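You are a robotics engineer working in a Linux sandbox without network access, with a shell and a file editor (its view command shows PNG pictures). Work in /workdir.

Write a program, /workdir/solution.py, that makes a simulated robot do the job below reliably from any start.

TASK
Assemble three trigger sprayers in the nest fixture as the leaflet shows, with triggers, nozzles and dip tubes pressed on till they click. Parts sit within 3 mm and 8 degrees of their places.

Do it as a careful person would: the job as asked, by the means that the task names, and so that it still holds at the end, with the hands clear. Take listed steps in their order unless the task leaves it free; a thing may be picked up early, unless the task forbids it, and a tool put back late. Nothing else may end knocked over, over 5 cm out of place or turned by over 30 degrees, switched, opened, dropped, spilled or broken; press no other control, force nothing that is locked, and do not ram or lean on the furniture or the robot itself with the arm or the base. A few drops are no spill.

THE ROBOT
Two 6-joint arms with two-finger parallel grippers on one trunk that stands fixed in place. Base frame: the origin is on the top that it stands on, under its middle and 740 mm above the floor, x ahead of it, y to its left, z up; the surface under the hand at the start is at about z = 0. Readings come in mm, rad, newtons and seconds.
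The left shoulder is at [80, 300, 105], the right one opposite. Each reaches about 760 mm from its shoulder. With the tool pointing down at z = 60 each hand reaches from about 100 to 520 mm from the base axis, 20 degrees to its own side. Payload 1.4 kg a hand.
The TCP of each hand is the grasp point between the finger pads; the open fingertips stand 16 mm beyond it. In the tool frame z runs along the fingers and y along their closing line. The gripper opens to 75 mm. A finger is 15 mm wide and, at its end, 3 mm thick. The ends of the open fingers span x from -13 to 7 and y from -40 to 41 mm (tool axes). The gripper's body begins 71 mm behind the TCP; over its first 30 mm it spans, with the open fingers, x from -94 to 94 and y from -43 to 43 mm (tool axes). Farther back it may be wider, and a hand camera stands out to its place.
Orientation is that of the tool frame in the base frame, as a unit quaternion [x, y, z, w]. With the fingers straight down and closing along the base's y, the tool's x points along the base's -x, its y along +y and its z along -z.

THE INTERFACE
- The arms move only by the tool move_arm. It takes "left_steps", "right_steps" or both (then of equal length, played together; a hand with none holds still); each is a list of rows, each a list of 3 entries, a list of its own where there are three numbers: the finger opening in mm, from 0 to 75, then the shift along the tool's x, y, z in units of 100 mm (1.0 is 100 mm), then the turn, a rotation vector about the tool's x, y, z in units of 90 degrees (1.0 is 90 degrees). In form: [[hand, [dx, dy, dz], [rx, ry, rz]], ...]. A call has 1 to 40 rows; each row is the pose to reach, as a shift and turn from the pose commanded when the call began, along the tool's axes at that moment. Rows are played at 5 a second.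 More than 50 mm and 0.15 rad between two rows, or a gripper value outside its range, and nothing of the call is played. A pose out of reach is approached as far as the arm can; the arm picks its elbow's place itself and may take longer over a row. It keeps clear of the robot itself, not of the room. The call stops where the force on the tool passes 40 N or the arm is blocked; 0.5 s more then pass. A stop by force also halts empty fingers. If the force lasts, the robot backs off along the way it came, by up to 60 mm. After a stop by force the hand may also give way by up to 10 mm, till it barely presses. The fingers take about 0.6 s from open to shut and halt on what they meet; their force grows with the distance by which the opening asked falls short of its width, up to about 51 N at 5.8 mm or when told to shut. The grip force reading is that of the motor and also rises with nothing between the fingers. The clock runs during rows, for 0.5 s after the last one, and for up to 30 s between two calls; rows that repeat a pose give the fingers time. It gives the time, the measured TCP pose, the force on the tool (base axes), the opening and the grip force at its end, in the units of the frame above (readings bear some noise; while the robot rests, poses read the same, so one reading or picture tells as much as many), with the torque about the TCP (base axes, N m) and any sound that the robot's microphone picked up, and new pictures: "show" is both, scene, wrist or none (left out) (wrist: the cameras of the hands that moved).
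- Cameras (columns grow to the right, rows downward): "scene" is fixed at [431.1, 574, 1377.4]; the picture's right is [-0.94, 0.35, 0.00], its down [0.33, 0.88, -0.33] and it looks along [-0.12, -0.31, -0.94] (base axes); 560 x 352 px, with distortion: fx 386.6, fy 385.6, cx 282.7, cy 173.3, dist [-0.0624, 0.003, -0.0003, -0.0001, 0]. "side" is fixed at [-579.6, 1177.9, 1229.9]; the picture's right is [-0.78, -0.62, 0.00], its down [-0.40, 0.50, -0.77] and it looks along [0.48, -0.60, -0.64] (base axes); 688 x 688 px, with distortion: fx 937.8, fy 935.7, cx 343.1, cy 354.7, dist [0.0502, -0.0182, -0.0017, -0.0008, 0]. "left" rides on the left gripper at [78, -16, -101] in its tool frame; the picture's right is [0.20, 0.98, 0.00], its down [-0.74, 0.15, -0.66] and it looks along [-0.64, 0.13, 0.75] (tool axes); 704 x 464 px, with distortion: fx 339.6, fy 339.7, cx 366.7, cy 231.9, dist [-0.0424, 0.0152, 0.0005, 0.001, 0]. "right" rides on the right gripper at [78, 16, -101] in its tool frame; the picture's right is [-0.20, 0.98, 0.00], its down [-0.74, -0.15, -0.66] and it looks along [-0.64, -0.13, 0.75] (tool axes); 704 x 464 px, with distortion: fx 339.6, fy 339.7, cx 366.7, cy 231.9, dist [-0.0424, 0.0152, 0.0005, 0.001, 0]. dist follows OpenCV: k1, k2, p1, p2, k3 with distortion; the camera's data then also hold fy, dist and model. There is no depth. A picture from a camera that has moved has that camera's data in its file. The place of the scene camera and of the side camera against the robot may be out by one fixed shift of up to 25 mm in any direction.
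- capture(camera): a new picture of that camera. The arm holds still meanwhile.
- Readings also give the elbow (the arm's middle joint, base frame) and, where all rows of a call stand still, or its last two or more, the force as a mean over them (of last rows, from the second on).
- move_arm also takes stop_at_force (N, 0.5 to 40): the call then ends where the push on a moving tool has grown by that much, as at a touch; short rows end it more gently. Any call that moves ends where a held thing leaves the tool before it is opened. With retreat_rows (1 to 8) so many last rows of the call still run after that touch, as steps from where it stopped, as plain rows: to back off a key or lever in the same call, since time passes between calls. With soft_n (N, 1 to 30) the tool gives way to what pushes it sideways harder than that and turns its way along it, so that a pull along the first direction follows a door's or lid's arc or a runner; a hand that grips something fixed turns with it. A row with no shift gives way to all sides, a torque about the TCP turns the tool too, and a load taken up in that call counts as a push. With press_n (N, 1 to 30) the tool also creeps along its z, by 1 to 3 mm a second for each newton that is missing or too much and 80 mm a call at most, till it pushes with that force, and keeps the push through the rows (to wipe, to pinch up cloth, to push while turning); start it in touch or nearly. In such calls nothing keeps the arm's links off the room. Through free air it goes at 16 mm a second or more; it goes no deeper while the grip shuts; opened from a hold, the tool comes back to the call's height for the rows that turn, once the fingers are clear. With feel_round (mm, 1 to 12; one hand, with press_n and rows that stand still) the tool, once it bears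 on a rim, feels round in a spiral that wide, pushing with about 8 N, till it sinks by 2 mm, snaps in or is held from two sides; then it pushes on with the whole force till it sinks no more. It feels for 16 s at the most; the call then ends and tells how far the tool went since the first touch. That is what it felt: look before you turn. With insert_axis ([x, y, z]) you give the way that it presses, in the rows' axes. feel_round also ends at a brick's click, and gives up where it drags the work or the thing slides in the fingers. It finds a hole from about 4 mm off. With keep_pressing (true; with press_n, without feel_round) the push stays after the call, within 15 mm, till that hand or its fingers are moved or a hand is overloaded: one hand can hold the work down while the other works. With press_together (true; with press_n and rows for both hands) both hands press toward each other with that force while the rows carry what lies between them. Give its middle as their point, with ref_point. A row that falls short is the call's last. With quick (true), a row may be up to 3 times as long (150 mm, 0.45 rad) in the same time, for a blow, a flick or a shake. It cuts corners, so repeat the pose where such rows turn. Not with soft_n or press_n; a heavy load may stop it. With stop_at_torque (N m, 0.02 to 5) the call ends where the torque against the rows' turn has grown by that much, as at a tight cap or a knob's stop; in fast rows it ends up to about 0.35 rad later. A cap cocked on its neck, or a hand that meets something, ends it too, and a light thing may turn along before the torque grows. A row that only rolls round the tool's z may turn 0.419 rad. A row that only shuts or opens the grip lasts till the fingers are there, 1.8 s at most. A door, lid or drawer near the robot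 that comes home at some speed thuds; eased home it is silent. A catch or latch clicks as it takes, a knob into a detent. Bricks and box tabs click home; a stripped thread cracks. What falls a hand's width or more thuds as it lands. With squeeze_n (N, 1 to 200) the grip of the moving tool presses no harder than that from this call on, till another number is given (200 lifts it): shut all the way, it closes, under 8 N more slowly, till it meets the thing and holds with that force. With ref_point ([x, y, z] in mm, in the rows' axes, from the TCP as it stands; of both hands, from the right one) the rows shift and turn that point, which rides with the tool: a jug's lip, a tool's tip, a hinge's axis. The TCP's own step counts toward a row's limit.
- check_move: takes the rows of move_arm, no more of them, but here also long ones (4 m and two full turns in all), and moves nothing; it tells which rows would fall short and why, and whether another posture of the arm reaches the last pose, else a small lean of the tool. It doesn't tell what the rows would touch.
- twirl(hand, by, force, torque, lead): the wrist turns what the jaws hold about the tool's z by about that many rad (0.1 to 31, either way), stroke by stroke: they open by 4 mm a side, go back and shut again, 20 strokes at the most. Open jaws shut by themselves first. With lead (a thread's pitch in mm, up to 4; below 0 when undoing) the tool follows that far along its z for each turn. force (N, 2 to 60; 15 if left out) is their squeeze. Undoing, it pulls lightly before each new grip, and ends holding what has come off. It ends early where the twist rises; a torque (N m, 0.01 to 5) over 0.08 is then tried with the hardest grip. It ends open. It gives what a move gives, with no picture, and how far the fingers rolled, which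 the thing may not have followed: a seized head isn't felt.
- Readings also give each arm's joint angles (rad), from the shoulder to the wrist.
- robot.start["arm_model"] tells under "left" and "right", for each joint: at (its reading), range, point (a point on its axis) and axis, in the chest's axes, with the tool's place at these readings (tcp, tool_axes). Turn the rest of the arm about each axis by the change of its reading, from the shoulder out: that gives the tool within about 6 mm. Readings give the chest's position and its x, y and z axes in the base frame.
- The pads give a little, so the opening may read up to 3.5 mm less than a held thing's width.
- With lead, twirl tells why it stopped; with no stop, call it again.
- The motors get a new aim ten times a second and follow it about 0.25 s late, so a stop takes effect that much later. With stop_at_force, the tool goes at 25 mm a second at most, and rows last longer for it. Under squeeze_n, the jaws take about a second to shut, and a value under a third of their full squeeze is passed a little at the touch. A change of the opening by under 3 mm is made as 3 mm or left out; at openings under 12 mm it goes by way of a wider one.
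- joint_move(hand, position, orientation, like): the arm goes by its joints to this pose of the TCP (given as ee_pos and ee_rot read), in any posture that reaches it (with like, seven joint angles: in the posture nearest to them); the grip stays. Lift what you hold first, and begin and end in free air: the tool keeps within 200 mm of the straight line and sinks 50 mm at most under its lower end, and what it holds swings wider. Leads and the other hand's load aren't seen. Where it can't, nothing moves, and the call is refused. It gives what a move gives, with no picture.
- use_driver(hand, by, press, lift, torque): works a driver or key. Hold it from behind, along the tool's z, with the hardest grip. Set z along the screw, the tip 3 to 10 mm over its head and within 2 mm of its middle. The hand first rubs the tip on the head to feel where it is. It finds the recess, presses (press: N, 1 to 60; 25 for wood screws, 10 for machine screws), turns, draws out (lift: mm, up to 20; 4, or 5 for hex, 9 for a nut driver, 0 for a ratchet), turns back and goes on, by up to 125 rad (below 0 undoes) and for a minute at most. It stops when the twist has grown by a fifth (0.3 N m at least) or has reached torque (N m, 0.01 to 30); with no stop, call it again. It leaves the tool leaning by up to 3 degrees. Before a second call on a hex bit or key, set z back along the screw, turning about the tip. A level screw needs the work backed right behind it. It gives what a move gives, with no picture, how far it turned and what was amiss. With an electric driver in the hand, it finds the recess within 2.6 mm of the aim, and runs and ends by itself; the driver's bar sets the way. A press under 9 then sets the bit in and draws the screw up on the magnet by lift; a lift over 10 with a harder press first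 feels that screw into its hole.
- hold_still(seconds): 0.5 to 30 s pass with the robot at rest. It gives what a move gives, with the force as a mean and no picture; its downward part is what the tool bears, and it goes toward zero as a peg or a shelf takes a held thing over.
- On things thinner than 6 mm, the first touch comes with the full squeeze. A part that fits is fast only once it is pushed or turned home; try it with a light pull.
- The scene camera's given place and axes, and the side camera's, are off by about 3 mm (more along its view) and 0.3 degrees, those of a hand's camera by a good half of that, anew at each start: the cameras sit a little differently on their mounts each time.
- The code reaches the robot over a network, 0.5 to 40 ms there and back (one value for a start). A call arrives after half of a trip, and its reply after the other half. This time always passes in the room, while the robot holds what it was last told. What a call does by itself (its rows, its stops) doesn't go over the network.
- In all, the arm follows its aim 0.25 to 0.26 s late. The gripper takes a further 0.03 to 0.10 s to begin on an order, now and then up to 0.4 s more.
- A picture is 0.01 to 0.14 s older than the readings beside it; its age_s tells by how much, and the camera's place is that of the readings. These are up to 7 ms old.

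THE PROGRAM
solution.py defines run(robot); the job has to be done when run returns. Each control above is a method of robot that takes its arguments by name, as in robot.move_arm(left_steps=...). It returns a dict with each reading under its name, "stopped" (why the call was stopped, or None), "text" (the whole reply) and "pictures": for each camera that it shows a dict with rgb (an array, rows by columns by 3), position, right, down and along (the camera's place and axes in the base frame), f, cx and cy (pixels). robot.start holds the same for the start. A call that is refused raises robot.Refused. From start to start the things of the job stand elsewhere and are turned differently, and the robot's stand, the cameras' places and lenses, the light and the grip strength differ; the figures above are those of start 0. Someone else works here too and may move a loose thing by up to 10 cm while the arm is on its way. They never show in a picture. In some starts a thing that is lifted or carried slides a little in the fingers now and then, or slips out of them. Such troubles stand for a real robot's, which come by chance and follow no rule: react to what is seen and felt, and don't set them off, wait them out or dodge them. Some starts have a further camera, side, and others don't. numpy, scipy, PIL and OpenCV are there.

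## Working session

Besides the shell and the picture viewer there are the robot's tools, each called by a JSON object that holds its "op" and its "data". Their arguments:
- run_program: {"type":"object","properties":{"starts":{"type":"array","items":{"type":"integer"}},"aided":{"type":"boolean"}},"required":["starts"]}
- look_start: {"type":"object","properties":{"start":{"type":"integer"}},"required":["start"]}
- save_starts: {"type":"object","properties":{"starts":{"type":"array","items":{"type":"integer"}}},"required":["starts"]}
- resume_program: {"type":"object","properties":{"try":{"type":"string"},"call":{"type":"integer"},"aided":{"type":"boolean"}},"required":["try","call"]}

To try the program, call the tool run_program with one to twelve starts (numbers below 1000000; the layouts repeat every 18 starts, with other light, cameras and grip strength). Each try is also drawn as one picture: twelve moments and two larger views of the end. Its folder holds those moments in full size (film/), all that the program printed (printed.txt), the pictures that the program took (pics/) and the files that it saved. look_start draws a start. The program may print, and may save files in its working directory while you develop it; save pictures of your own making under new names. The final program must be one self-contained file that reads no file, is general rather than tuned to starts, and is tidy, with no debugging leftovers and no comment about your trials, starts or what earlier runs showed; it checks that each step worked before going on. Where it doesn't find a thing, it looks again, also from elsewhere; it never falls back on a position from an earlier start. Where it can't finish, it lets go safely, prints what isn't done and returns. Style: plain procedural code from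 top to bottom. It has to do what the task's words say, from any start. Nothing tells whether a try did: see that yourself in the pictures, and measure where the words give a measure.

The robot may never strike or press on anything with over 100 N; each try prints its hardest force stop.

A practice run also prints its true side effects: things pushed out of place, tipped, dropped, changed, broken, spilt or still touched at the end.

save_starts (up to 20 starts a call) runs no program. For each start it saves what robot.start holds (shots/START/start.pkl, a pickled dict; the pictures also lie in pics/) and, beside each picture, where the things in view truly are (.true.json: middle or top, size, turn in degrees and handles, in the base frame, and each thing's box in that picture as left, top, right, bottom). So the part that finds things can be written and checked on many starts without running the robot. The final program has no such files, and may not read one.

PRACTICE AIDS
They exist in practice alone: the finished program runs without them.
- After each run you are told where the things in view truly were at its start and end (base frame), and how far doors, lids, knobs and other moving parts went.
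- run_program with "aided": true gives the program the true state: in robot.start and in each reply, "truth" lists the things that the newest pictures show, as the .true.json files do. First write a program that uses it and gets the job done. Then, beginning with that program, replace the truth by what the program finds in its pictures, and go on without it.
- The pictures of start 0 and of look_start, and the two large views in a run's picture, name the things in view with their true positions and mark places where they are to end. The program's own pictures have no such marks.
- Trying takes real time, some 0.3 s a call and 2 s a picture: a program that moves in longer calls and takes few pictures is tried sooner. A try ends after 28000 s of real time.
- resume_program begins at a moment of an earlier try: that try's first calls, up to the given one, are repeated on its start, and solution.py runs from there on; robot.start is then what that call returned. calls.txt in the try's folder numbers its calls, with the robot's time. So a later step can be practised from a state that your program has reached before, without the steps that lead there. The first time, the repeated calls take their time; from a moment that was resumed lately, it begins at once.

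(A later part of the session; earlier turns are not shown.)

View /workdir/runs/002_start1/pics/000_side.png

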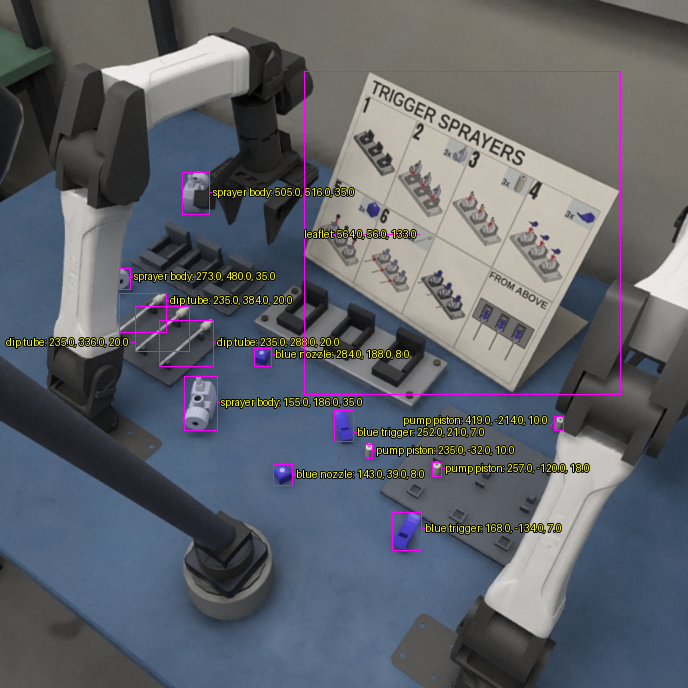

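View /workdir/runs/002_start1/pics/000_scene.png

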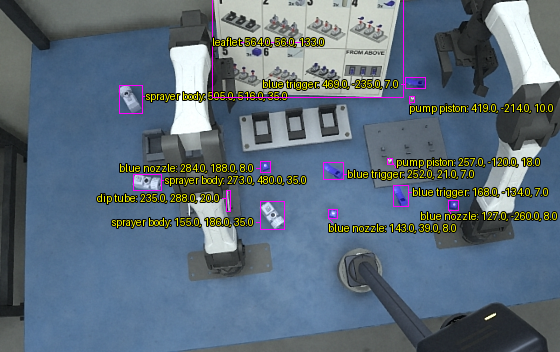

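```bash
cd /workdir && mkdir -p dev view && cat > dev/overview.py <<'E'
import pickle, json, numpy as np, cv2, glob
ims=[];sides=[]
for s in range(18):
    d=pickle.load(open(f'shots/{s}/start.pkl','rb'))
    P=d['pictures']
    print('=== start',s,{k:(v['rgb'].shape[:2],round(v['f']),np.round(v['position']).tolist()) for k,v in P.items()})
    T={}
    for f in glob.glob(f'shots/{s}/pics/*.true.json'):
        for t in json.load(open(f))['things']:
            T[(t['name'],tuple(t['centre']))]=t
    for k in sorted(T):
        t=T[k]; print('  ',t['name'],t['centre'],t['size'],t['yaw'],t['tilt'])
E
python3 dev/overview.py
```

```text
=== start 0 {'scene': ((352, 560), 387, [431.0, 574.0, 1377.0]), 'right': ((464, 704), 340, [321.0, -282.0, 232.0]), 'left': ((464, 704), 340, [322.0, 281.0, 231.0]), 'side': ((688, 688), 938, [-580.0, 1178.0, 1230.0])}
   blue nozzle [271.0, 90.0, 8.0] [17.0, 17.0, 16.0] 3.0 0
   blue nozzle [313.0, -41.0, 8.0] [17.0, 17.0, 16.0] -167.0 0
   blue nozzle [335.0, 102.0, 8.0] [17.0, 17.0, 16.0] 151.0 0
   blue trigger [144.0, -36.0, 7.0] [17.0, 46.0, 26.0] -158.0 33
   blue trigger [167.0, -233.0, 7.0] [17.0, 46.0, 26.0] 168.0 33
   blue trigger [309.0, -120.0, 15.0] [17.0, 46.0, 26.0] -128.0 33
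   dip tube [285.0, 288.0, 20.0] [12.0, 12.0, 109.0] -90.0 90
   dip tube [285.0, 336.0, 20.0] [12.0, 12.0, 109.0] -90.0 90
   dip tube [285.0, 384.0, 20.0] [12.0, 12.0, 109.0] -90.0 90
   leaflet [611.0, 116.0, 133.0] [420.0, 193.0, 265.0] -94.0 0
   pump piston [153.0, 13.0, 10.0] [10.0, 10.0, 20.0] 55.0 0
   pump piston [197.0, -158.0, 10.0] [10.0, 10.0, 20.0] 154.0 0
   pump piston [208.0, -277.0, 10.0] [10.0, 10.0, 20.0] 22.0 0
   sprayer body [196.0, 475.0, 32.0] [31.0, 63.0, 70.0] -29.0 27
   sprayer body [438.0, 565.0, 35.0] [31.0, 63.0, 70.0] 78.0 0
   sprayer body [521.0, 382.0, 35.0] [31.0, 63.0, 70.0] -60.0 0
=== start 1 {'scene': ((352, 560), 453, [-39.0, 196.0, 1108.0]), 'right': ((464, 704), 340, [322.0, -280.0, 232.0]), 'left': ((464, 704), 340, [322.0, 279.0, 225.0]), 'side': ((688, 688), 787, [-264.0, -342.0, 869.0])}
   blue nozzle [127.0, -260.0, 8.0] [17.0, 17.0, 16.0] 70.0 0
   blue nozzle [143.0, 39.0, 8.0] [17.0, 17.0, 16.0] -115.0 0
   blue nozzle [284.0, 188.0, 8.0] [17.0, 17.0, 16.0] 105.0 0
   blue trigger [168.0, -134.0, 7.0] [17.0, 46.0, 26.0] 100.0 33
   blue trigger [252.0, 21.0, 7.0] [17.0, 46.0, 26.0] 135.0 33
   blue trigger [469.0, -235.0, 7.0] [17.0, 46.0, 26.0] 152.0 33
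   dip tube [235.0, 288.0, 20.0] [12.0, 12.0, 109.0] -90.0 90
   dip tube [235.0, 336.0, 20.0] [12.0, 12.0, 109.0] -90.0 90
   dip tube [235.0, 384.0, 20.0] [12.0, 12.0, 109.0] -90.0 90
   leaflet [564.0, 56.0, 133.0] [420.0, 193.0, 265.0] -99.0 0
   pump piston [235.0, -32.0, 10.0] [10.0, 10.0, 20.0] -114.0 0
   pump piston [257.0, -120.0, 18.0] [10.0, 10.0, 20.0] 148.0 0
   pump piston [419.0, -214.0, 10.0] [10.0, 10.0, 20.0] 39.0 0
   sprayer body [155.0, 186.0, 35.0] [31.0, 63.0, 70.0] -59.0 0
   sprayer body [273.0, 480.0, 35.0] [31.0, 63.0, 70.0] -16.0 0
   sprayer body [505.0, 516.0, 35.0] [31.0, 63.0, 70.0] 115.0 0
=== start 2 {'scene': ((352, 560), 392, [472.0, 192.0, 1110.0]), 'right': ((464, 704), 340, [321.0, -282.0, 232.0]), 'left': ((464, 704), 340, [320.0, 281.0, 216.0]), 'side': ((688, 688), 520, [-264.0, -346.0, 804.0])}
   blue nozzle [254.0, -221.0, 8.0] [17.0, 17.0, 16.0] -73.0 0
   blue nozzle [281.0, -158.0, 16.0] [17.0, 17.0, 16.0] 136.0 0
   blue nozzle [315.0, -113.0, 16.0] [17.0, 17.0, 16.0] -35.0 0
   blue trigger [93.0, -134.0, 7.0] [17.0, 46.0, 26.0] -107.0 33
   blue trigger [496.0, 113.0, 7.0] [17.0, 46.0, 26.0] 23.0 33
   blue trigger [534.0, -183.0, 7.0] [17.0, 46.0, 26.0] 23.0 33
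   dip tube [285.0, 388.0, 20.0] [12.0, 12.0, 109.0] -90.0 90
   dip tube [285.0, 436.0, 20.0] [12.0, 12.0, 109.0] -90.0 90
   dip tube [285.0, 484.0, 20.0] [12.0, 12.0, 109.0] -90.0 90
   leaflet [645.0, 150.0, 133.0] [420.0, 193.0, 265.0] -94.0 0
   pump piston [181.0, 151.0, 10.0] [10.0, 10.0, 20.0] 118.0 0
   pump piston [465.0, -107.0, 10.0] [10.0, 10.0, 20.0] 174.0 0
   pump piston [495.0, 35.0, 10.0] [10.0, 10.0, 20.0] -114.0 0
   sprayer body [166.0, 508.0, 35.0] [31.0, 63.0, 70.0] -42.0 0
   sprayer body [230.0, 282.0, 35.0] [31.0, 63.0, 70.0] 20.0 0
   sprayer body [306.0, 611.0, 35.0] [31.0, 63.0, 70.0] 151.0 0
=== start 3 {'scene': ((352, 560), 453, [-444.0, 690.0, 421.0]), 'right': ((464, 704), 340, [321.0, -282.0, 232.0]), 'left': ((464, 704), 340, [321.0, 281.0, 220.0]), 'side': ((688, 688), 822, [-190.0, -393.0, 822.0])}
   blue nozzle [64.0, 56.0, 8.0] [17.0, 17.0, 16.0] -105.0 0
   blue nozzle [217.0, 37.0, 8.0] [17.0, 17.0, 16.0] -54.0 0
   blue nozzle [259.0, -139.0, 16.0] [17.0, 17.0, 16.0] 90.0 0
   blue trigger [141.0, -8.0, 7.0] [17.0, 46.0, 26.0] 102.0 33
   blue trigger [312.0, -71.0, 15.0] [17.0, 46.0, 26.0] -178.0 33
   blue trigger [349.0, -198.0, 15.0] [17.0, 46.0, 26.0] 154.0 33
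   dip tube [235.0, 338.0, 20.0] [12.0, 12.0, 109.0] -90.0 90
   dip tube [235.0, 386.0, 20.0] [12.0, 12.0, 109.0] -90.0 90
   dip tube [235.0, 434.0, 20.0] [12.0, 12.0, 109.0] -90.0 90
   leaflet [568.0, 174.0, 133.0] [420.0, 193.0, 265.0] -81.0 0
   pump piston [122.0, -103.0, 10.0] [10.0, 10.0, 20.0] -11.0 0
   pump piston [270.0, 203.0, 10.0] [10.0, 10.0, 20.0] -162.0 0
   pump piston [298.0, -135.0, 18.0] [10.0, 10.0, 20.0] 49.0 0
   sprayer body [124.0, 488.0, 35.0] [31.0, 63.0, 70.0] -101.0 0
   sprayer body [186.0, 158.0, 32.0] [31.0, 63.0, 70.0] -72.0 27
   sprayer body [294.0, 78.0, 35.0] [31.0, 63.0, 70.0] 132.0 0
=== start 4 {'scene': ((352, 560), 426, [319.0, 1039.0, 439.0]), 'right': ((464, 704), 340, [321.0, -281.0, 232.0]), 'left': ((464, 704), 340, [321.0, 282.0, 232.0]), 'side': ((688, 688), 935, [-406.0, -611.0, 1001.0])}
   blue nozzle [107.0, -72.0, 8.0] [17.0, 17.0, 16.0] 61.0 0
   blue nozzle [240.0, 115.0, 8.0] [17.0, 17.0, 16.0] -79.0 0
   blue nozzle [438.0, -28.0, 8.0] [17.0, 17.0, 16.0] 18.0 0
   blue trigger [102.0, 40.0, 7.0] [17.0, 46.0, 26.0] 89.0 33
   blue trigger [233.0, -252.0, 8.0] [17.0, 46.0, 26.0] 154.0 90
   blue trigger [280.0, -138.0, 19.0] [17.0, 46.0, 26.0] 139.0 15
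   dip tube [235.0, 338.0, 20.0] [12.0, 12.0, 109.0] -90.0 90
   dip tube [235.0, 386.0, 20.0] [12.0, 12.0, 109.0] -90.0 90
   dip tube [235.0, 434.0, 20.0] [12.0, 12.0, 109.0] -90.0 90
   leaflet [586.0, 47.0, 133.0] [420.0, 193.0, 265.0] -92.0 0
   pump piston [150.0, 16.0, 10.0] [10.0, 10.0, 20.0] 165.0 0
   pump piston [294.0, 147.0, 10.0] [10.0, 10.0, 20.0] 35.0 0
   pump piston [403.0, -111.0, 10.0] [10.0, 10.0, 20.0] -17.0 0
   sprayer body [193.0, 194.0, 35.0] [31.0, 63.0, 70.0] 82.0 0
   sprayer body [269.0, 568.0, 35.0] [31.0, 63.0, 70.0] -120.0 0
   sprayer body [580.0, 448.0, 35.0] [31.0, 63.0, 70.0] -163.0 0
=== start 5 {'scene': ((352, 560), 440, [-28.0, 1122.0, 427.0]), 'right': ((464, 704), 340, [321.0, -282.0, 232.0]), 'left': ((464, 704), 340, [320.0, 281.0, 231.0]), 'side': ((688, 688), 754, [-242.0, 878.0, 1238.0])}
   blue nozzle [242.0, 176.0, 8.0] [17.0, 17.0, 16.0] -134.0 0
   blue nozzle [246.0, 74.0, 16.0] [17.0, 17.0, 16.0] -132.0 0
   blue nozzle [289.0, -198.0, 8.0] [17.0, 17.0, 16.0] 114.0 0
   blue trigger [106.0, -22.0, 7.0] [17.0, 46.0, 26.0] 116.0 33
   blue trigger [352.0, 263.0, 11.0] [17.0, 46.0, 26.0] 75.0 12
   blue trigger [561.0, 6.0, 7.0] [17.0, 46.0, 26.0] 36.0 33
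   dip tube [285.0, 488.0, 20.0] [12.0, 12.0, 109.0] -90.0 90
   dip tube [285.0, 536.0, 20.0] [12.0, 12.0, 109.0] -90.0 90
   dip tube [285.0, 584.0, 20.0] [12.0, 12.0, 109.0] -90.0 90
   leaflet [639.0, 280.0, 133.0] [420.0, 193.0, 265.0] -87.0 0
   pump piston [285.0, 356.0, 10.0] [10.0, 10.0, 20.0] -92.0 0
   pump piston [327.0, 193.0, 10.0] [10.0, 10.0, 20.0] -133.0 0
   pump piston [485.0, 130.0, 10.0] [10.0, 10.0, 20.0] -118.0 0
   sprayer body [167.0, 312.0, 35.0] [31.0, 63.0, 70.0] -147.0 0
   sprayer body [370.0, 694.0, 34.0] [31.0, 63.0, 70.0] 99.0 17
   sprayer body [564.0, 571.0, 32.0] [31.0, 63.0, 70.0] 177.0 27
=== start 6 {'scene': ((352, 560), 443, [-175.0, 901.0, 449.0]), 'right': ((464, 704), 340, [322.0, -280.0, 232.0]), 'left': ((464, 704), 340, [322.0, 280.0, 233.0]), 'side': ((688, 688), 655, [-55.0, -373.0, 942.0])}
   blue nozzle [206.0, 67.0, 8.0] [17.0, 17.0, 16.0] -80.0 0
   blue nozzle [301.0, 79.0, 8.0] [17.0, 17.0, 16.0] -177.0 0
   blue nozzle [503.0, -111.0, 8.0] [17.0, 17.0, 16.0] 136.0 0
   blue trigger [174.0, -224.0, 7.0] [17.0, 46.0, 26.0] 82.0 33
   blue trigger [280.0, -97.0, 15.0] [17.0, 46.0, 26.0] 139.0 33
   blue trigger [530.0, -163.0, 7.0] [17.0, 46.0, 26.0] 111.0 33
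   dip tube [285.0, 388.0, 20.0] [12.0, 12.0, 109.0] -90.0 90
   dip tube [285.0, 436.0, 20.0] [12.0, 12.0, 109.0] -90.0 90
   dip tube [285.0, 484.0, 20.0] [12.0, 12.0, 109.0] -90.0 90
   leaflet [603.0, 154.0, 133.0] [420.0, 193.0, 265.0] -89.0 0
   pump piston [319.0, 157.0, 10.0] [10.0, 10.0, 20.0] 105.0 0
   pump piston [388.0, -23.0, 18.0] [10.0, 10.0, 20.0] -62.0 0
   pump piston [459.0, -8.0, 10.0] [10.0, 10.0, 20.0] 74.0 0
   sprayer body [198.0, 255.0, 35.0] [31.0, 63.0, 70.0] -162.0 0
   sprayer body [325.0, 297.0, 35.0] [31.0, 63.0, 70.0] 4.0 0
   sprayer body [512.0, 465.0, 35.0] [31.0, 63.0, 70.0] 150.0 0
=== start 7 {'scene': ((352, 560), 447, [179.0, -856.0, 342.0]), 'right': ((464, 704), 340, [321.0, -281.0, 232.0]), 'left': ((464, 704), 340, [320.0, 281.0, 231.0]), 'side': ((688, 688), 634, [36.0, -95.0, 1062.0])}
   blue nozzle [307.0, -110.0, 16.0] [17.0, 17.0, 16.0] 92.0 0
   blue nozzle [323.0, -194.0, 16.0] [17.0, 17.0, 16.0] -180.0 0
   blue nozzle [325.0, 8.0, 8.0] [17.0, 17.0, 16.0] -157.0 0
   blue trigger [107.0, -188.0, 7.0] [17.0, 46.0, 26.0] -118.0 33
   blue trigger [429.0, -60.0, 13.0] [17.0, 46.0, 26.0] -156.0 2
   blue trigger [500.0, -265.0, 7.0] [17.0, 46.0, 26.0] 167.0 33
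   dip tube [285.0, 288.0, 20.0] [12.0, 12.0, 109.0] -90.0 90
   dip tube [285.0, 336.0, 20.0] [12.0, 12.0, 109.0] -90.0 90
   dip tube [285.0, 384.0, 20.0] [12.0, 12.0, 109.0] -90.0 90
   leaflet [623.0, 42.0, 133.0] [420.0, 193.0, 265.0] -99.0 0
   pump piston [170.0, -336.0, 10.0] [10.0, 10.0, 20.0] -15.0 0
   pump piston [260.0, 151.0, 10.0] [10.0, 10.0, 20.0] -168.0 0
   pump piston [535.0, -239.0, 10.0] [10.0, 10.0, 20.0] 71.0 0
   sprayer body [180.0, 46.0, 35.0] [31.0, 63.0, 70.0] 56.0 0
   sprayer body [311.0, 78.0, 35.0] [31.0, 63.0, 70.0] 0.0 0
   sprayer body [319.0, 191.0, 35.0] [31.0, 63.0, 70.0] 35.0 0
=== start 8 {'scene': ((352, 560), 453, [311.0, -773.0, 312.0]), 'right': ((464, 704), 340, [321.0, -280.0, 232.0]), 'left': ((464, 704), 340, [322.0, 281.0, 212.0]), 'side': ((688, 688), 888, [-63.0, -422.0, 846.0])}
   blue nozzle [36.0, -88.0, 8.0] [17.0, 17.0, 16.0] -179.0 0
   blue nozzle [281.0, 89.0, 8.0] [17.0, 17.0, 16.0] 72.0 0
   blue nozzle [404.0, -114.0, 8.0] [17.0, 17.0, 16.0] -156.0 0
   blue trigger [208.0, 108.0, 7.0] [17.0, 46.0, 26.0] 125.0 33
   blue trigger [233.0, -30.0, 7.0] [17.0, 46.0, 26.0] 60.0 33
   blue trigger [304.0, -163.0, 15.0] [17.0, 46.0, 26.0] -147.0 33
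   dip tube [235.0, 288.0, 20.0] [12.0, 12.0, 109.0] -90.0 90
   dip tube [235.0, 336.0, 20.0] [12.0, 12.0, 109.0] -90.0 90
   dip tube [235.0, 384.0, 20.0] [12.0, 12.0, 109.0] -90.0 90
   leaflet [585.0, 158.0, 133.0] [420.0, 193.0, 265.0] -85.0 0
   pump piston [234.0, 59.0, 10.0] [10.0, 10.0, 20.0] 164.0 0
   pump piston [293.0, 15.0, 10.0] [10.0, 10.0, 20.0] 90.0 0
   pump piston [445.0, -137.0, 10.0] [10.0, 10.0, 20.0] 95.0 0
   sprayer body [153.0, 113.0, 15.0] [31.0, 63.0, 70.0] -154.0 90
   sprayer body [224.0, 182.0, 35.0] [31.0, 63.0, 70.0] -115.0 0
   sprayer body [310.0, 178.0, 32.0] [31.0, 63.0, 70.0] 4.0 27
=== start 9 {'scene': ((352, 560), 453, [233.0, -834.0, 347.0]), 'right': ((464, 704), 340, [322.0, -281.0, 232.0]), 'left': ((464, 704), 340, [320.0, 281.0, 231.0]), 'side': ((688, 688), 833, [-287.0, 142.0, 1435.0])}
   blue nozzle [281.0, 80.0, 8.0] [17.0, 17.0, 16.0] -120.0 0
   blue nozzle [374.0, -143.0, 16.0] [17.0, 17.0, 16.0] -153.0 0
   blue nozzle [435.0, -108.0, 9.0] [17.0, 17.0, 16.0] 76.0 90
   blue trigger [155.0, 120.0, 7.0] [17.0, 46.0, 26.0] 101.0 33
   blue trigger [261.0, -250.0, 8.0] [17.0, 46.0, 26.0] 157.0 90
   blue trigger [514.0, -267.0, 7.0] [17.0, 46.0, 26.0] -32.0 33
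   dip tube [285.0, 338.0, 20.0] [12.0, 12.0, 109.0] -90.0 90
   dip tube [285.0, 386.0, 20.0] [12.0, 12.0, 109.0] -90.0 90
   dip tube [285.0, 434.0, 20.0] [12.0, 12.0, 109.0] -90.0 90
   leaflet [620.0, 123.0, 133.0] [420.0, 193.0, 265.0] -83.0 0
   pump piston [361.0, -269.0, 10.0] [10.0, 10.0, 20.0] 33.0 0
   pump piston [451.0, -26.0, 10.0] [10.0, 10.0, 20.0] 174.0 0
   pump piston [472.0, -103.0, 10.0] [10.0, 10.0, 20.0] 174.0 0
   sprayer body [220.0, 507.0, 32.0] [31.0, 63.0, 70.0] 2.0 27
   sprayer body [299.0, 175.0, 35.0] [31.0, 63.0, 70.0] 112.0 0
   sprayer body [299.0, 554.0, 35.0] [31.0, 63.0, 70.0] 2.0 0
=== start 10 {'scene': ((352, 560), 414, [456.0, 13.0, 1094.0]), 'right': ((464, 704), 340, [322.0, -280.0, 232.0]), 'left': ((464, 704), 340, [322.0, 281.0, 231.0]), 'side': ((688, 688), 620, [61.0, 1007.0, 430.0])}
   blue nozzle [182.0, -176.0, 8.0] [17.0, 17.0, 16.0] -89.0 0
   blue nozzle [487.0, -122.0, 8.0] [17.0, 17.0, 16.0] -7.0 0
   blue nozzle [490.0, -86.0, 8.0] [17.0, 17.0, 16.0] 94.0 0
   blue trigger [220.0, -264.0, 8.0] [17.0, 46.0, 26.0] 116.0 90
   blue trigger [308.0, 113.0, 7.0] [17.0, 46.0, 26.0] -130.0 33
   blue trigger [501.0, -232.0, 7.0] [17.0, 46.0, 26.0] -88.0 33
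   dip tube [285.0, 288.0, 20.0] [12.0, 12.0, 109.0] -90.0 90
   dip tube [285.0, 336.0, 20.0] [12.0, 12.0, 109.0] -90.0 90
   dip tube [285.0, 384.0, 20.0] [12.0, 12.0, 109.0] -90.0 90
   leaflet [645.0, 59.0, 133.0] [420.0, 193.0, 265.0] -96.0 0
   pump piston [293.0, -327.0, 10.0] [10.0, 10.0, 20.0] 67.0 0
   pump piston [342.0, -147.0, 18.0] [10.0, 10.0, 20.0] -32.0 0
   sprayer body [205.0, 30.0, 35.0] [31.0, 63.0, 70.0] 131.0 0
   sprayer body [288.0, 564.0, 32.0] [31.0, 63.0, 70.0] -177.0 27
   sprayer body [592.0, 396.0, 35.0] [31.0, 63.0, 70.0] -75.0 0
=== start 11 {'scene': ((352, 560), 453, [-232.0, 930.0, 380.0]), 'right': ((464, 704), 340, [320.0, -280.0, 232.0]), 'left': ((464, 704), 340, [322.0, 281.0, 231.0]), 'side': ((688, 688), 745, [-13.0, -382.0, 901.0])}
   blue nozzle [160.0, 31.0, 8.0] [17.0, 17.0, 16.0] -129.0 0
   blue nozzle [223.0, 99.0, 8.0] [17.0, 17.0, 16.0] -172.0 0
   blue nozzle [358.0, 97.0, 8.0] [17.0, 17.0, 16.0] 156.0 0
   blue trigger [98.0, 85.0, 7.0] [17.0, 46.0, 26.0] -97.0 33
   blue trigger [204.0, -203.0, 7.0] [17.0, 46.0, 26.0] -31.0 33
   blue trigger [336.0, -259.0, 7.0] [17.0, 46.0, 26.0] -140.0 33
   dip tube [285.0, 388.0, 20.0] [12.0, 12.0, 109.0] -90.0 90
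   dip tube [285.0, 436.0, 20.0] [12.0, 12.0, 109.0] -90.0 90
   dip tube [285.0, 484.0, 20.0] [12.0, 12.0, 109.0] -90.0 90
   leaflet [639.0, 146.0, 133.0] [420.0, 193.0, 265.0] -97.0 0
   pump piston [159.0, 235.0, 10.0] [10.0, 10.0, 20.0] -82.0 0
   pump piston [295.0, 153.0, 10.0] [10.0, 10.0, 20.0] 142.0 0
   pump piston [467.0, -67.0, 10.0] [10.0, 10.0, 20.0] 84.0 0
   sprayer body [299.0, 102.0, 35.0] [31.0, 63.0, 70.0] 88.0 0
   sprayer body [303.0, 562.0, 35.0] [31.0, 63.0, 70.0] 12.0 0
   sprayer body [323.0, 301.0, 35.0] [31.0, 63.0, 70.0] 129.0 0
=== start 12 {'scene': ((352, 560), 453, [300.0, 939.0, 421.0]), 'right': ((464, 704), 340, [321.0, -281.0, 232.0]), 'left': ((464, 704), 340, [320.0, 280.0, 212.0]), 'side': ((688, 688), 938, [-374.0, 662.0, 1125.0])}
   blue nozzle [260.0, 80.0, 8.0] [17.0, 17.0, 16.0] -143.0 0
   blue nozzle [289.0, 33.0, 8.0] [17.0, 17.0, 16.0] -100.0 0
   blue nozzle [329.0, -68.0, 8.0] [17.0, 17.0, 16.0] 137.0 0
   blue trigger [172.0, 127.0, 7.0] [17.0, 46.0, 26.0] -148.0 33
   blue trigger [223.0, -252.0, 7.0] [17.0, 46.0, 26.0] -13.0 33
   blue trigger [308.0, -360.0, 7.0] [17.0, 46.0, 26.0] -97.0 33
   dip tube [285.0, 238.0, 20.0] [12.0, 12.0, 109.0] -90.0 90
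   dip tube [285.0, 286.0, 20.0] [12.0, 12.0, 109.0] -90.0 90
   dip tube [285.0, 334.0, 20.0] [12.0, 12.0, 109.0] -90.0 90
   leaflet [618.0, 9.0, 133.0] [420.0, 193.0, 265.0] -87.0 0
   pump piston [272.0, -71.0, 10.0] [10.0, 10.0, 20.0] -100.0 0
   pump piston [446.0, -218.0, 10.0] [10.0, 10.0, 20.0] -151.0 0
   pump piston [527.0, -291.0, 10.0] [10.0, 10.0, 20.0] 144.0 0
   sprayer body [254.0, 153.0, 35.0] [31.0, 63.0, 70.0] -48.0 0
   sprayer body [291.0, 443.0, 35.0] [31.0, 63.0, 70.0] 178.0 0
   sprayer body [348.0, 92.0, 35.0] [31.0, 63.0, 70.0] 144.0 0
=== start 13 {'scene': ((352, 560), 392, [-111.0, -555.0, 713.0]), 'right': ((464, 704), 340, [322.0, -281.0, 232.0]), 'left': ((464, 704), 340, [321.0, 280.0, 218.0]), 'side': ((688, 688), 938, [-45.0, 1144.0, 910.0])}
   blue nozzle [122.0, 71.0, 8.0] [17.0, 17.0, 16.0] 1.0 0
   blue nozzle [236.0, 234.0, 8.0] [17.0, 17.0, 16.0] -150.0 0
   blue nozzle [509.0, -118.0, 8.0] [17.0, 17.0, 16.0] 13.0 0
   blue trigger [167.0, -68.0, 7.0] [17.0, 46.0, 26.0] -52.0 33
   blue trigger [296.0, 98.0, 7.0] [17.0, 46.0, 26.0] -14.0 33
   blue trigger [329.0, -322.0, 7.0] [17.0, 46.0, 26.0] -1.0 33
   dip tube [285.0, 338.0, 20.0] [12.0, 12.0, 109.0] -90.0 90
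   dip tube [285.0, 386.0, 20.0] [12.0, 12.0, 109.0] -90.0 90
   dip tube [285.0, 434.0, 20.0] [12.0, 12.0, 109.0] -90.0 90
   leaflet [631.0, 124.0, 133.0] [420.0, 193.0, 265.0] -87.0 0
   pump piston [102.0, -41.0, 10.0] [10.0, 10.0, 20.0] -107.0 0
   pump piston [343.0, 64.0, 10.0] [10.0, 10.0, 20.0] -75.0 0
   pump piston [484.0, -48.0, 10.0] [10.0, 10.0, 20.0] 55.0 0
   sprayer body [213.0, 151.0, 35.0] [31.0, 63.0, 70.0] 13.0 0
   sprayer body [312.0, 564.0, 35.0] [31.0, 63.0, 70.0] -164.0 0
   sprayer body [561.0, 390.0, 35.0] [31.0, 63.0, 70.0] 19.0 0
=== start 14 {'scene': ((352, 560), 377, [-214.0, -376.0, 802.0]), 'right': ((464, 704), 340, [320.0, -280.0, 233.0]), 'left': ((464, 704), 340, [322.0, 280.0, 234.0]), 'side': ((688, 688), 917, [-166.0, 1118.0, 863.0])}
   blue nozzle [110.0, -145.0, 8.0] [17.0, 17.0, 16.0] -158.0 0
   blue nozzle [151.0, 96.0, 8.0] [17.0, 17.0, 16.0] -119.0 0
   blue nozzle [335.0, 114.0, 8.0] [17.0, 17.0, 16.0] 126.0 0
   blue trigger [238.0, 90.0, 7.0] [17.0, 46.0, 26.0] -179.0 33
   blue trigger [274.0, 180.0, 7.0] [17.0, 46.0, 26.0] -128.0 33
   blue trigger [318.0, 50.0, 7.0] [17.0, 46.0, 26.0] 175.0 33
   dip tube [285.0, 288.0, 20.0] [12.0, 12.0, 109.0] -90.0 90
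   dip tube [285.0, 336.0, 20.0] [12.0, 12.0, 109.0] -90.0 90
   dip tube [285.0, 384.0, 20.0] [12.0, 12.0, 109.0] -90.0 90
   leaflet [630.0, 96.0, 133.0] [420.0, 193.0, 265.0] -96.0 0
   pump piston [183.0, -238.0, 10.0] [10.0, 10.0, 20.0] -73.0 0
   pump piston [275.0, -335.0, 10.0] [10.0, 10.0, 20.0] 172.0 0
   pump piston [326.0, -52.0, 10.0] [10.0, 10.0, 20.0] -120.0 0
   sprayer body [269.0, 557.0, 35.0] [31.0, 63.0, 70.0] 40.0 0
   sprayer body [285.0, 450.0, 35.0] [31.0, 63.0, 70.0] -56.0 0
   sprayer body [471.0, 539.0, 35.0] [31.0, 63.0, 70.0] 89.0 0
=== start 15 {'scene': ((352, 560), 453, [-112.0, 179.0, 1052.0]), 'right': ((464, 704), 340, [321.0, -280.0, 232.0]), 'left': ((464, 704), 340, [322.0, 280.0, 220.0]), 'side': ((688, 688), 706, [-308.0, -484.0, 692.0])}
   blue nozzle [-21.0, -127.0, 8.0] [17.0, 17.0, 16.0] 134.0 0
   blue nozzle [59.0, -74.0, 8.0] [17.0, 17.0, 16.0] 129.0 0
   blue nozzle [332.0, -58.0, 8.0] [17.0, 17.0, 16.0] 35.0 0
   blue trigger [242.0, 216.0, 7.0] [17.0, 46.0, 26.0] 169.0 33
   blue trigger [332.0, -123.0, 7.0] [17.0, 46.0, 26.0] -162.0 33
   blue trigger [428.0, -309.0, 7.0] [17.0, 46.0, 26.0] 116.0 33
   dip tube [185.0, 288.0, 20.0] [12.0, 12.0, 109.0] -90.0 90
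   dip tube [185.0, 336.0, 20.0] [12.0, 12.0, 109.0] -90.0 90
   dip tube [185.0, 384.0, 20.0] [12.0, 12.0, 109.0] -90.0 90
   leaflet [498.0, -10.0, 133.0] [420.0, 193.0, 265.0] -99.0 0
   pump piston [121.0, 91.0, 10.0] [10.0, 10.0, 20.0] -18.0 0
   pump piston [196.0, -8.0, 10.0] [10.0, 10.0, 20.0] 83.0 0
   pump piston [225.0, 22.0, 10.0] [10.0, 10.0, 20.0] 72.0 0
   sprayer body [188.0, 196.0, 35.0] [31.0, 63.0, 70.0] -177.0 0
   sprayer body [262.0, 476.0, 39.0] [31.0, 63.0, 70.0] 72.0 10
   sprayer body [461.0, 463.0, 35.0] [31.0, 63.0, 70.0] 153.0 0
=== start 16 {'scene': ((352, 560), 427, [-347.0, 782.0, 418.0]), 'right': ((464, 704), 340, [321.0, -281.0, 232.0]), 'left': ((464, 704), 340, [321.0, 282.0, 217.0]), 'side': ((688, 688), 868, [483.0, 1114.0, 1066.0])}
   blue nozzle [180.0, -2.0, 8.0] [17.0, 17.0, 16.0] 31.0 0
   blue nozzle [309.0, 76.0, 8.0] [17.0, 17.0, 16.0] -62.0 0
   blue nozzle [500.0, -71.0, 8.0] [17.0, 17.0, 16.0] 176.0 0
   blue trigger [101.0, -159.0, 7.0] [17.0, 46.0, 26.0] -2.0 33
   blue trigger [299.0, -209.0, 6.0] [17.0, 46.0, 26.0] 68.0 164
   blue trigger [384.0, -287.0, 7.0] [17.0, 46.0, 26.0] -61.0 33
   dip tube [285.0, 388.0, 20.0] [12.0, 12.0, 109.0] -90.0 90
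   dip tube [285.0, 436.0, 20.0] [12.0, 12.0, 109.0] -90.0 90
   dip tube [285.0, 484.0, 20.0] [12.0, 12.0, 109.0] -90.0 90
   leaflet [608.0, 265.0, 133.0] [420.0, 193.0, 265.0] -90.0 0
   pump piston [157.0, -38.0, 10.0] [10.0, 10.0, 20.0] 161.0 0
   pump piston [346.0, 247.0, 10.0] [10.0, 10.0, 20.0] 63.0 0
   sprayer body [140.0, 479.0, 35.0] [31.0, 63.0, 70.0] 20.0 0
   sprayer body [280.0, 184.0, 35.0] [31.0, 63.0, 70.0] -21.0 0
   sprayer body [593.0, 563.0, 35.0] [31.0, 63.0, 70.0] 168.0 0
=== start 17 {'scene': ((352, 560), 453, [319.0, -758.0, 397.0]), 'right': ((464, 704), 340, [321.0, -280.0, 232.0]), 'left': ((464, 704), 340, [323.0, 280.0, 215.0]), 'side': ((688, 688), 744, [60.0, -467.0, 882.0])}
   blue nozzle [287.0, -217.0, 16.0] [17.0, 17.0, 16.0] 13.0 0
   blue nozzle [322.0, 9.0, 8.0] [17.0, 17.0, 16.0] -74.0 0
   blue nozzle [408.0, -26.0, 16.0] [17.0, 17.0, 16.0] -151.0 0
   blue trigger [148.0, -129.0, 7.0] [17.0, 46.0, 26.0] 31.0 33
   blue trigger [184.0, -16.0, 7.0] [17.0, 46.0, 26.0] -94.0 33
   blue trigger [196.0, 152.0, 7.0] [17.0, 46.0, 26.0] 46.0 33
   dip tube [285.0, 338.0, 20.0] [12.0, 12.0, 109.0] -90.0 90
   dip tube [285.0, 386.0, 20.0] [12.0, 12.0, 109.0] -90.0 90
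   dip tube [285.0, 434.0, 20.0] [12.0, 12.0, 109.0] -90.0 90
   leaflet [617.0, 155.0, 133.0] [420.0, 193.0, 265.0] -81.0 0
   pump piston [148.0, -207.0, 10.0] [10.0, 10.0, 20.0] 174.0 0
   pump piston [240.0, 189.0, 10.0] [10.0, 10.0, 20.0] -114.0 0
   pump piston [387.0, -206.0, 18.0] [10.0, 10.0, 20.0] 34.0 0
   sprayer body [311.0, 224.0, 35.0] [31.0, 63.0, 70.0] -70.0 0
   sprayer body [333.0, 597.0, 32.0] [31.0, 63.0, 70.0] 93.0 27
   sprayer body [507.0, 477.0, 35.0] [31.0, 63.0, 70.0] -9.0 0
```

```bash
cd /workdir && cat > dev/mont.py <<'E'
import pickle, numpy as np, cv2
ims=[]
for s in range(18):
    d=pickle.load(open(f'shots/{s}/start.pkl','rb'))
    im=d['pictures']['scene']['rgb'][:,:,::-1].copy()
    cv2.putText(im,str(s),(5,25),0,0.9,(0,255,255),2)
    ims.append(im)
for k in range(2):
    M=np.vstack([np.hstack(ims[k*9+i*3:k*9+i*3+3]) for i in range(3)])
    cv2.imwrite(f'view/scenes{k}.png',M)
E
python3 dev/mont.py
```

```text
(no output)
```

View /workdir/view/scenes0.png

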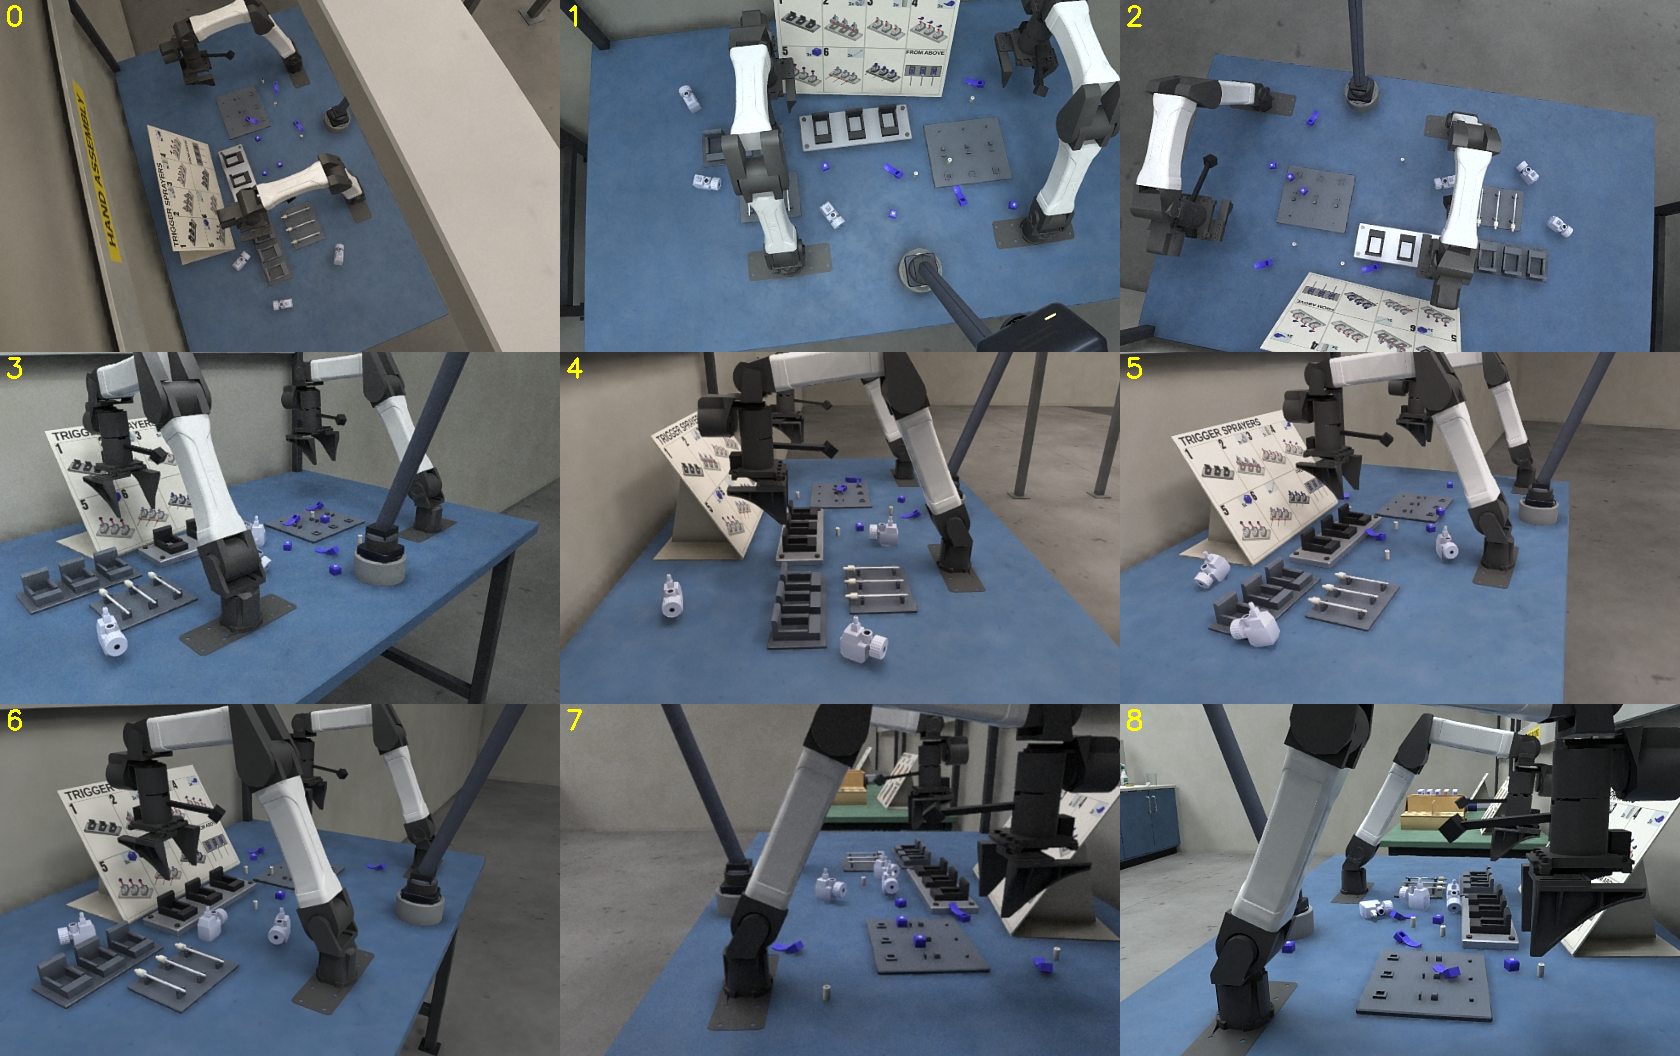

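```bash
cd /workdir && cat > dev/lib0.py <<'E'
import numpy as np, cv2, pickle
from scipy.spatial.transform import Rotation as Rot
DOWN=np.array([[-1.,0,0],[0,1,0],[0,0,-1]])
def Rz(d): return Rot.from_euler('z',d,degrees=True).as_matrix()
def Ry(d): return Rot.from_euler('y',d,degrees=True).as_matrix()
def Rx(d): return Rot.from_euler('x',d,degrees=True).as_matrix()
def ori(yaw=0,pitch=0,roll=0): return Rz(yaw)@Ry(-pitch)@Rx(roll)@DOWN
S={}
LOG=[]
def init(robot):
    S['r']=robot
    for h in('left','right'):
        S[h]=dict(p=np.array(robot.start[h+'_ee_pos'],float),R=Rot.from_quat(robot.start[h+'_ee_rot']).as_matrix(),w=75.)
def meas(h,r): return np.array(r[h+'_ee_pos'],float),Rot.from_quat(r[h+'_ee_rot']).as_matrix()
def move(h,p=None,R=None,w=None,step=35,hold=1,**kw):
    a=S[h]; p=a['p'] if p is None else np.array(p,float); R=a['R'] if R is None else R; w=a['w'] if w is None else w
    d=a['R'].T@(p-a['p']); rv=Rot.from_matrix(a['R'].T@R).as_rotvec()
    n=int(max(1,np.ceil(np.linalg.norm(d)/step),np.ceil(np.linalg.norm(rv)/0.12)))
    rows=[[float(w),(d*min(1,i/n)/100).tolist(),(rv*min(1,i/n)/(np.pi/2)).tolist()] for i in range(1,n+1+hold)]
    r=S['r'].move_arm(**{h+'_steps':rows},**kw)
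    a.update(p=p,R=R,w=w)
    mp,mR=meas(h,r)
    print(h,'cmd',p.round(1),'err',(mp-p).round(1),'roterr',np.degrees(Rot.from_matrix(mR@R.T).as_rotvec()).round(1),'F',r[h+'_wrist_force'],'w',r[h+'_width'],r['stopped'])
    return r
def snap(c,tag=''):
    r=S['r'].capture(camera=c); r['tag']=tag; LOG.append(r); return r
def save(): pickle.dump(LOG,open('log.pkl','wb'))
CAM={'left':np.array([78,-16,-101.]),'right':np.array([78,16,-101.])}
def view(h,target,dist,yaw,pitch,tag=''):
    R=ori(yaw,pitch)
    v=np.array([-0.37,0.075 if h=='left' else -0.075,0.926])
    p=np.array(target)-R@(CAM[h]+v*dist)
    move(h,p,R,hold=2); return snap(h,tag)
E
cat dev/lib0.py > solution.py; cat >> solution.py <<'E'
def run(robot):
    init(robot)
    print([a for a in dir(robot) if not a.startswith('_')])
    r=move('left',[330,280,220])
    print(r['text']); print(r.keys())
    for (y,z,x) in [(250,190,625),(120,190,615),(10,190,610),(10,60,545),(120,60,550),(250,60,560)]:
        r=view('left',[x,y,z],215,-15 if y<100 else -4,35,'leaf')
    print(r['text']); print(r.keys())
    move('left',[330,200,220],ori())
    view('left',[420,150,20],300,0,0,'fix')
    view('left',[420,150,20],220,0,0,'fix')
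    move('left',[400,400,200],ori())
    for yaw in(-60,-12,30,78,120):
        view('left',[438,565,35],190,yaw,10,'body')
    move('left',[350,400,200],ori())
    view('left',[285,336,20],190,0,0,'tube')
    view('left',[285,336,20],190,80,0,'tube')
    move('left',[350,400,200],ori())
    move('right',[350,-200,200],ori())
    for yaw in(-40,0,52,100):
        view('right',[309,-120,15],165,yaw,0,'trig')
    view('right',[313,-41,8],150,40,0,'noz')
    view('right',[197,-158,10],150,40,0,'pist')
    move('right',[350,-200,200],ori())
    save()
E
```

```text
(no output)
```

{"op": "run_program", "data": {"starts": [0], "aided": true}}

```text
start 0: the program ran to its end; ended at 59 s after 49 calls; force stops 0; side effects: none; picture: runs/003_start0/film.png
truly, at the start (base frame, mm): sprayer body middle [438.0, 565.0, 35.0], turned 78.0 degrees; pump piston middle [153.0, 13.0, 10.0], turned 55.0 degrees; sprayer body middle [196.0, 475.0, 32.0], turned -29.0 degrees; pump piston middle [197.0, -158.0, 10.0], turned 154.0 degrees; sprayer body middle [521.0, 382.0, 35.0], turned -60.0 degrees; pump piston middle [208.0, -277.0, 10.0], turned 22.0 degrees; blue trigger middle [309.0, -120.0, 15.0], turned -128.0 degrees; blue nozzle middle [313.0, -41.0, 8.0], turned -167.0 degrees; dip tube middle [285.0, 384.0, 20.0], turned -90.0 degrees; blue trigger middle [167.0, -233.0, 7.0], turned 168.0 degrees; blue nozzle middle [271.0, 90.0, 8.0], turned 3.0 degrees; dip tube middle [285.0, 336.0, 20.0], turned -90.0 degrees; blue trigger middle [144.0, -36.0, 7.0], turned -158.0 degrees; blue nozzle middle [335.0, 102.0, 8.0], turned 151.0 degrees; dip tube middle [285.0, 288.0, 20.0], turned -90.0 degrees; leaflet middle [611.0, 116.0, 133.0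], turned -94.0 degrees
truly, at the end (base frame, mm): sprayer body middle [438.0, 565.0, 35.0], turned 78.0 degrees; pump piston middle [153.0, 13.0, 10.0], turned 55.0 degrees; sprayer body middle [180.0, 480.0, 32.0], turned -23.0 degrees; pump piston middle [197.0, -158.0, 10.0], turned 154.0 degrees; sprayer body middle [521.0, 382.0, 35.0], turned -60.0 degrees; pump piston middle [208.0, -277.0, 10.0], turned 22.0 degrees; blue trigger middle [283.0, -134.0, 15.0], turned 157.0 degrees; blue nozzle middle [313.0, -41.0, 8.0], turned -167.0 degrees; dip tube middle [285.0, 384.0, 20.0], turned -90.0 degrees; blue trigger middle [167.0, -233.0, 7.0], turned 168.0 degrees; blue nozzle middle [271.0, 90.0, 8.0], turned 3.0 degrees; dip tube middle [285.0, 336.0, 20.0], turned -90.0 degrees; blue trigger middle [144.0, -36.0, 7.0], turned -158.0 degrees; blue nozzle middle [335.0, 102.0, 8.0], turned 151.0 degrees; dip tube middle [285.0, 288.0, 20.0], turned -90.0 degrees; leaflet middle [611.0, 116.0, 133.0], turned -94.0 degrees
59.7] roterr [0.1 9.5 9.9] F [2.8, 0.0, 0.1] w 75.0 None
left cmd [502.6 253.9 139.5] err [-81.3 148.5 -55.5] roterr [ 0.9  8.7 10.4] F [-2.2, -0.8, -0.1] w 75.0 None
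taken
dict_keys(['stopped', 'text', 'taken', 'truth', 'pictures', 'tag'])
left cmd [330. 200. 220.] err [-29.  131.8 -53. ] roterr [0.3 2.2 8.5] F [-0.3, -0.1, -1.6] w 75.0 None
left cmd [387.  143.5 196.8] err [-24.6 142.1 -54.9] roterr [0.6 2.5 8.5] F [-2.2, 0.7, -0.8] w 75.0 None
left cmd [416.6 149.5 122.7] err [-29.  146.8 -54. ] roterr [0.6 2.4 9.4] F [-0.1, -0.1, 0.9] w 75.0 None
left cmd [400. 400. 200.] err [-56.7 114.  -61.3] roterr [0.8 1.7 9.6] F [-3.1, -2.0, -1.2] w 75.0 None
left cmd [436.8 570.6 110.1] err [-91.4 119.2 -59. ] roterr [1.7 2.6 9.5] F [-3.7, -4.3, -0.6] w 75.0 None
left cmd [433.1 567.8 110.1] err [-89.  116.4 -62.6] roterr [0.1 2.4 8.2] F [3.2, 4.6, 0.4] w 75.0 None
left cmd [432.4 563.8 110.1] err [-88.9 116.3 -62.4] roterr [0.4 2.4 8.3] F [0.0, 0.9, -1.2] w 75.0 None
left cmd [435.2 560.1 110.1] err [-86.4 119.  -61.7] roterr [0.8 2.  8.3] F [0.9, 2.4, -0.4] w 75.0 None
left cmd [439.2 559.4 110.1] err [-86.5 118.3 -61.2] roterr [0.6 2.  8.5] F [-1.5, -1.6, -1.6] w 75.0 None
left cmd [350. 400. 200.] err [-57.4 108.5 -61.2] roterr [1.4 2.9 9.9] F [-0.5, 0.4, -1.0] w 75.0 None
left cmd [292.7 337.8  94.9] err [-55.2 100.1 -59.3] roterr [1.  3.3 8.7] F [1.3, 0.8, 0.4] w 75.0 None
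left cmd [284.6 343.9  94.9] err [-53.   98.  -58.8] roterr [1.  2.8 8.4] F [1.3, 1.0, -0.4] w 75.0 None
left cmd [350. 400. 200.] err [-58.5 106.6 -59.7] roterr [1.5 2.2 9.6] F [-2.4, -1.1, -1.3] w 75.0 None
right cmd [ 350. -200.  200.] err [ 25.5 -48.2 -37.8] roterr [ 0.5 -0.5  0.8] F [-0.5, 0.1, -1.3] w 75.0 None
right cmd [ 319.7 -133.7   66.8] err [ 24.4 -48.9 -35.7] roterr [ 0.7 -0.1  0.7] F [0.9, 0.0, 0.0] w 75.0 None
right cmd [ 326.  -123.6   66.8] err [ 25.6 -47.7 -36.6] roterr [ 0.8 -0.8 -0.3] F [-1.6, -0.4, -0.9] w 75.0 None
right cmd [ 322.3 -108.9   66.8] err [ 23.9 -47.8 -37.6] roterr [ 0.4 -0.3 -0.4] F [2.0, 0.4, 0.1] w 75.0 None
right cmd [ 309.6 -102.7   66.8] err [ 24.  -49.  -37.7] roterr [ 0.1  0.1 -0.2] F [2.0, 1.1, 0.5] w 75.0 None
right cmd [333.3 -30.2  45.9] err [  4.1 -86.6 -19.4] roterr [-8.3  4.7  4.7] F [-0.9, -10.3, 14.7] w 74.1 None
right cmd [ 217.3 -147.2   47.9] err [ 96.8   6.3 -26.7] roterr [ 13.6 -16.9   3.9] F [8.7, 13.6, 17.3] w 74.5 None
right cmd [ 350. -200.  200.] err [ 26.2 -47.8 -36.8] roterr [ 0.5 -1.1  1. ] F [-2.4, 0.0, -2.1] w 75.0 None
```

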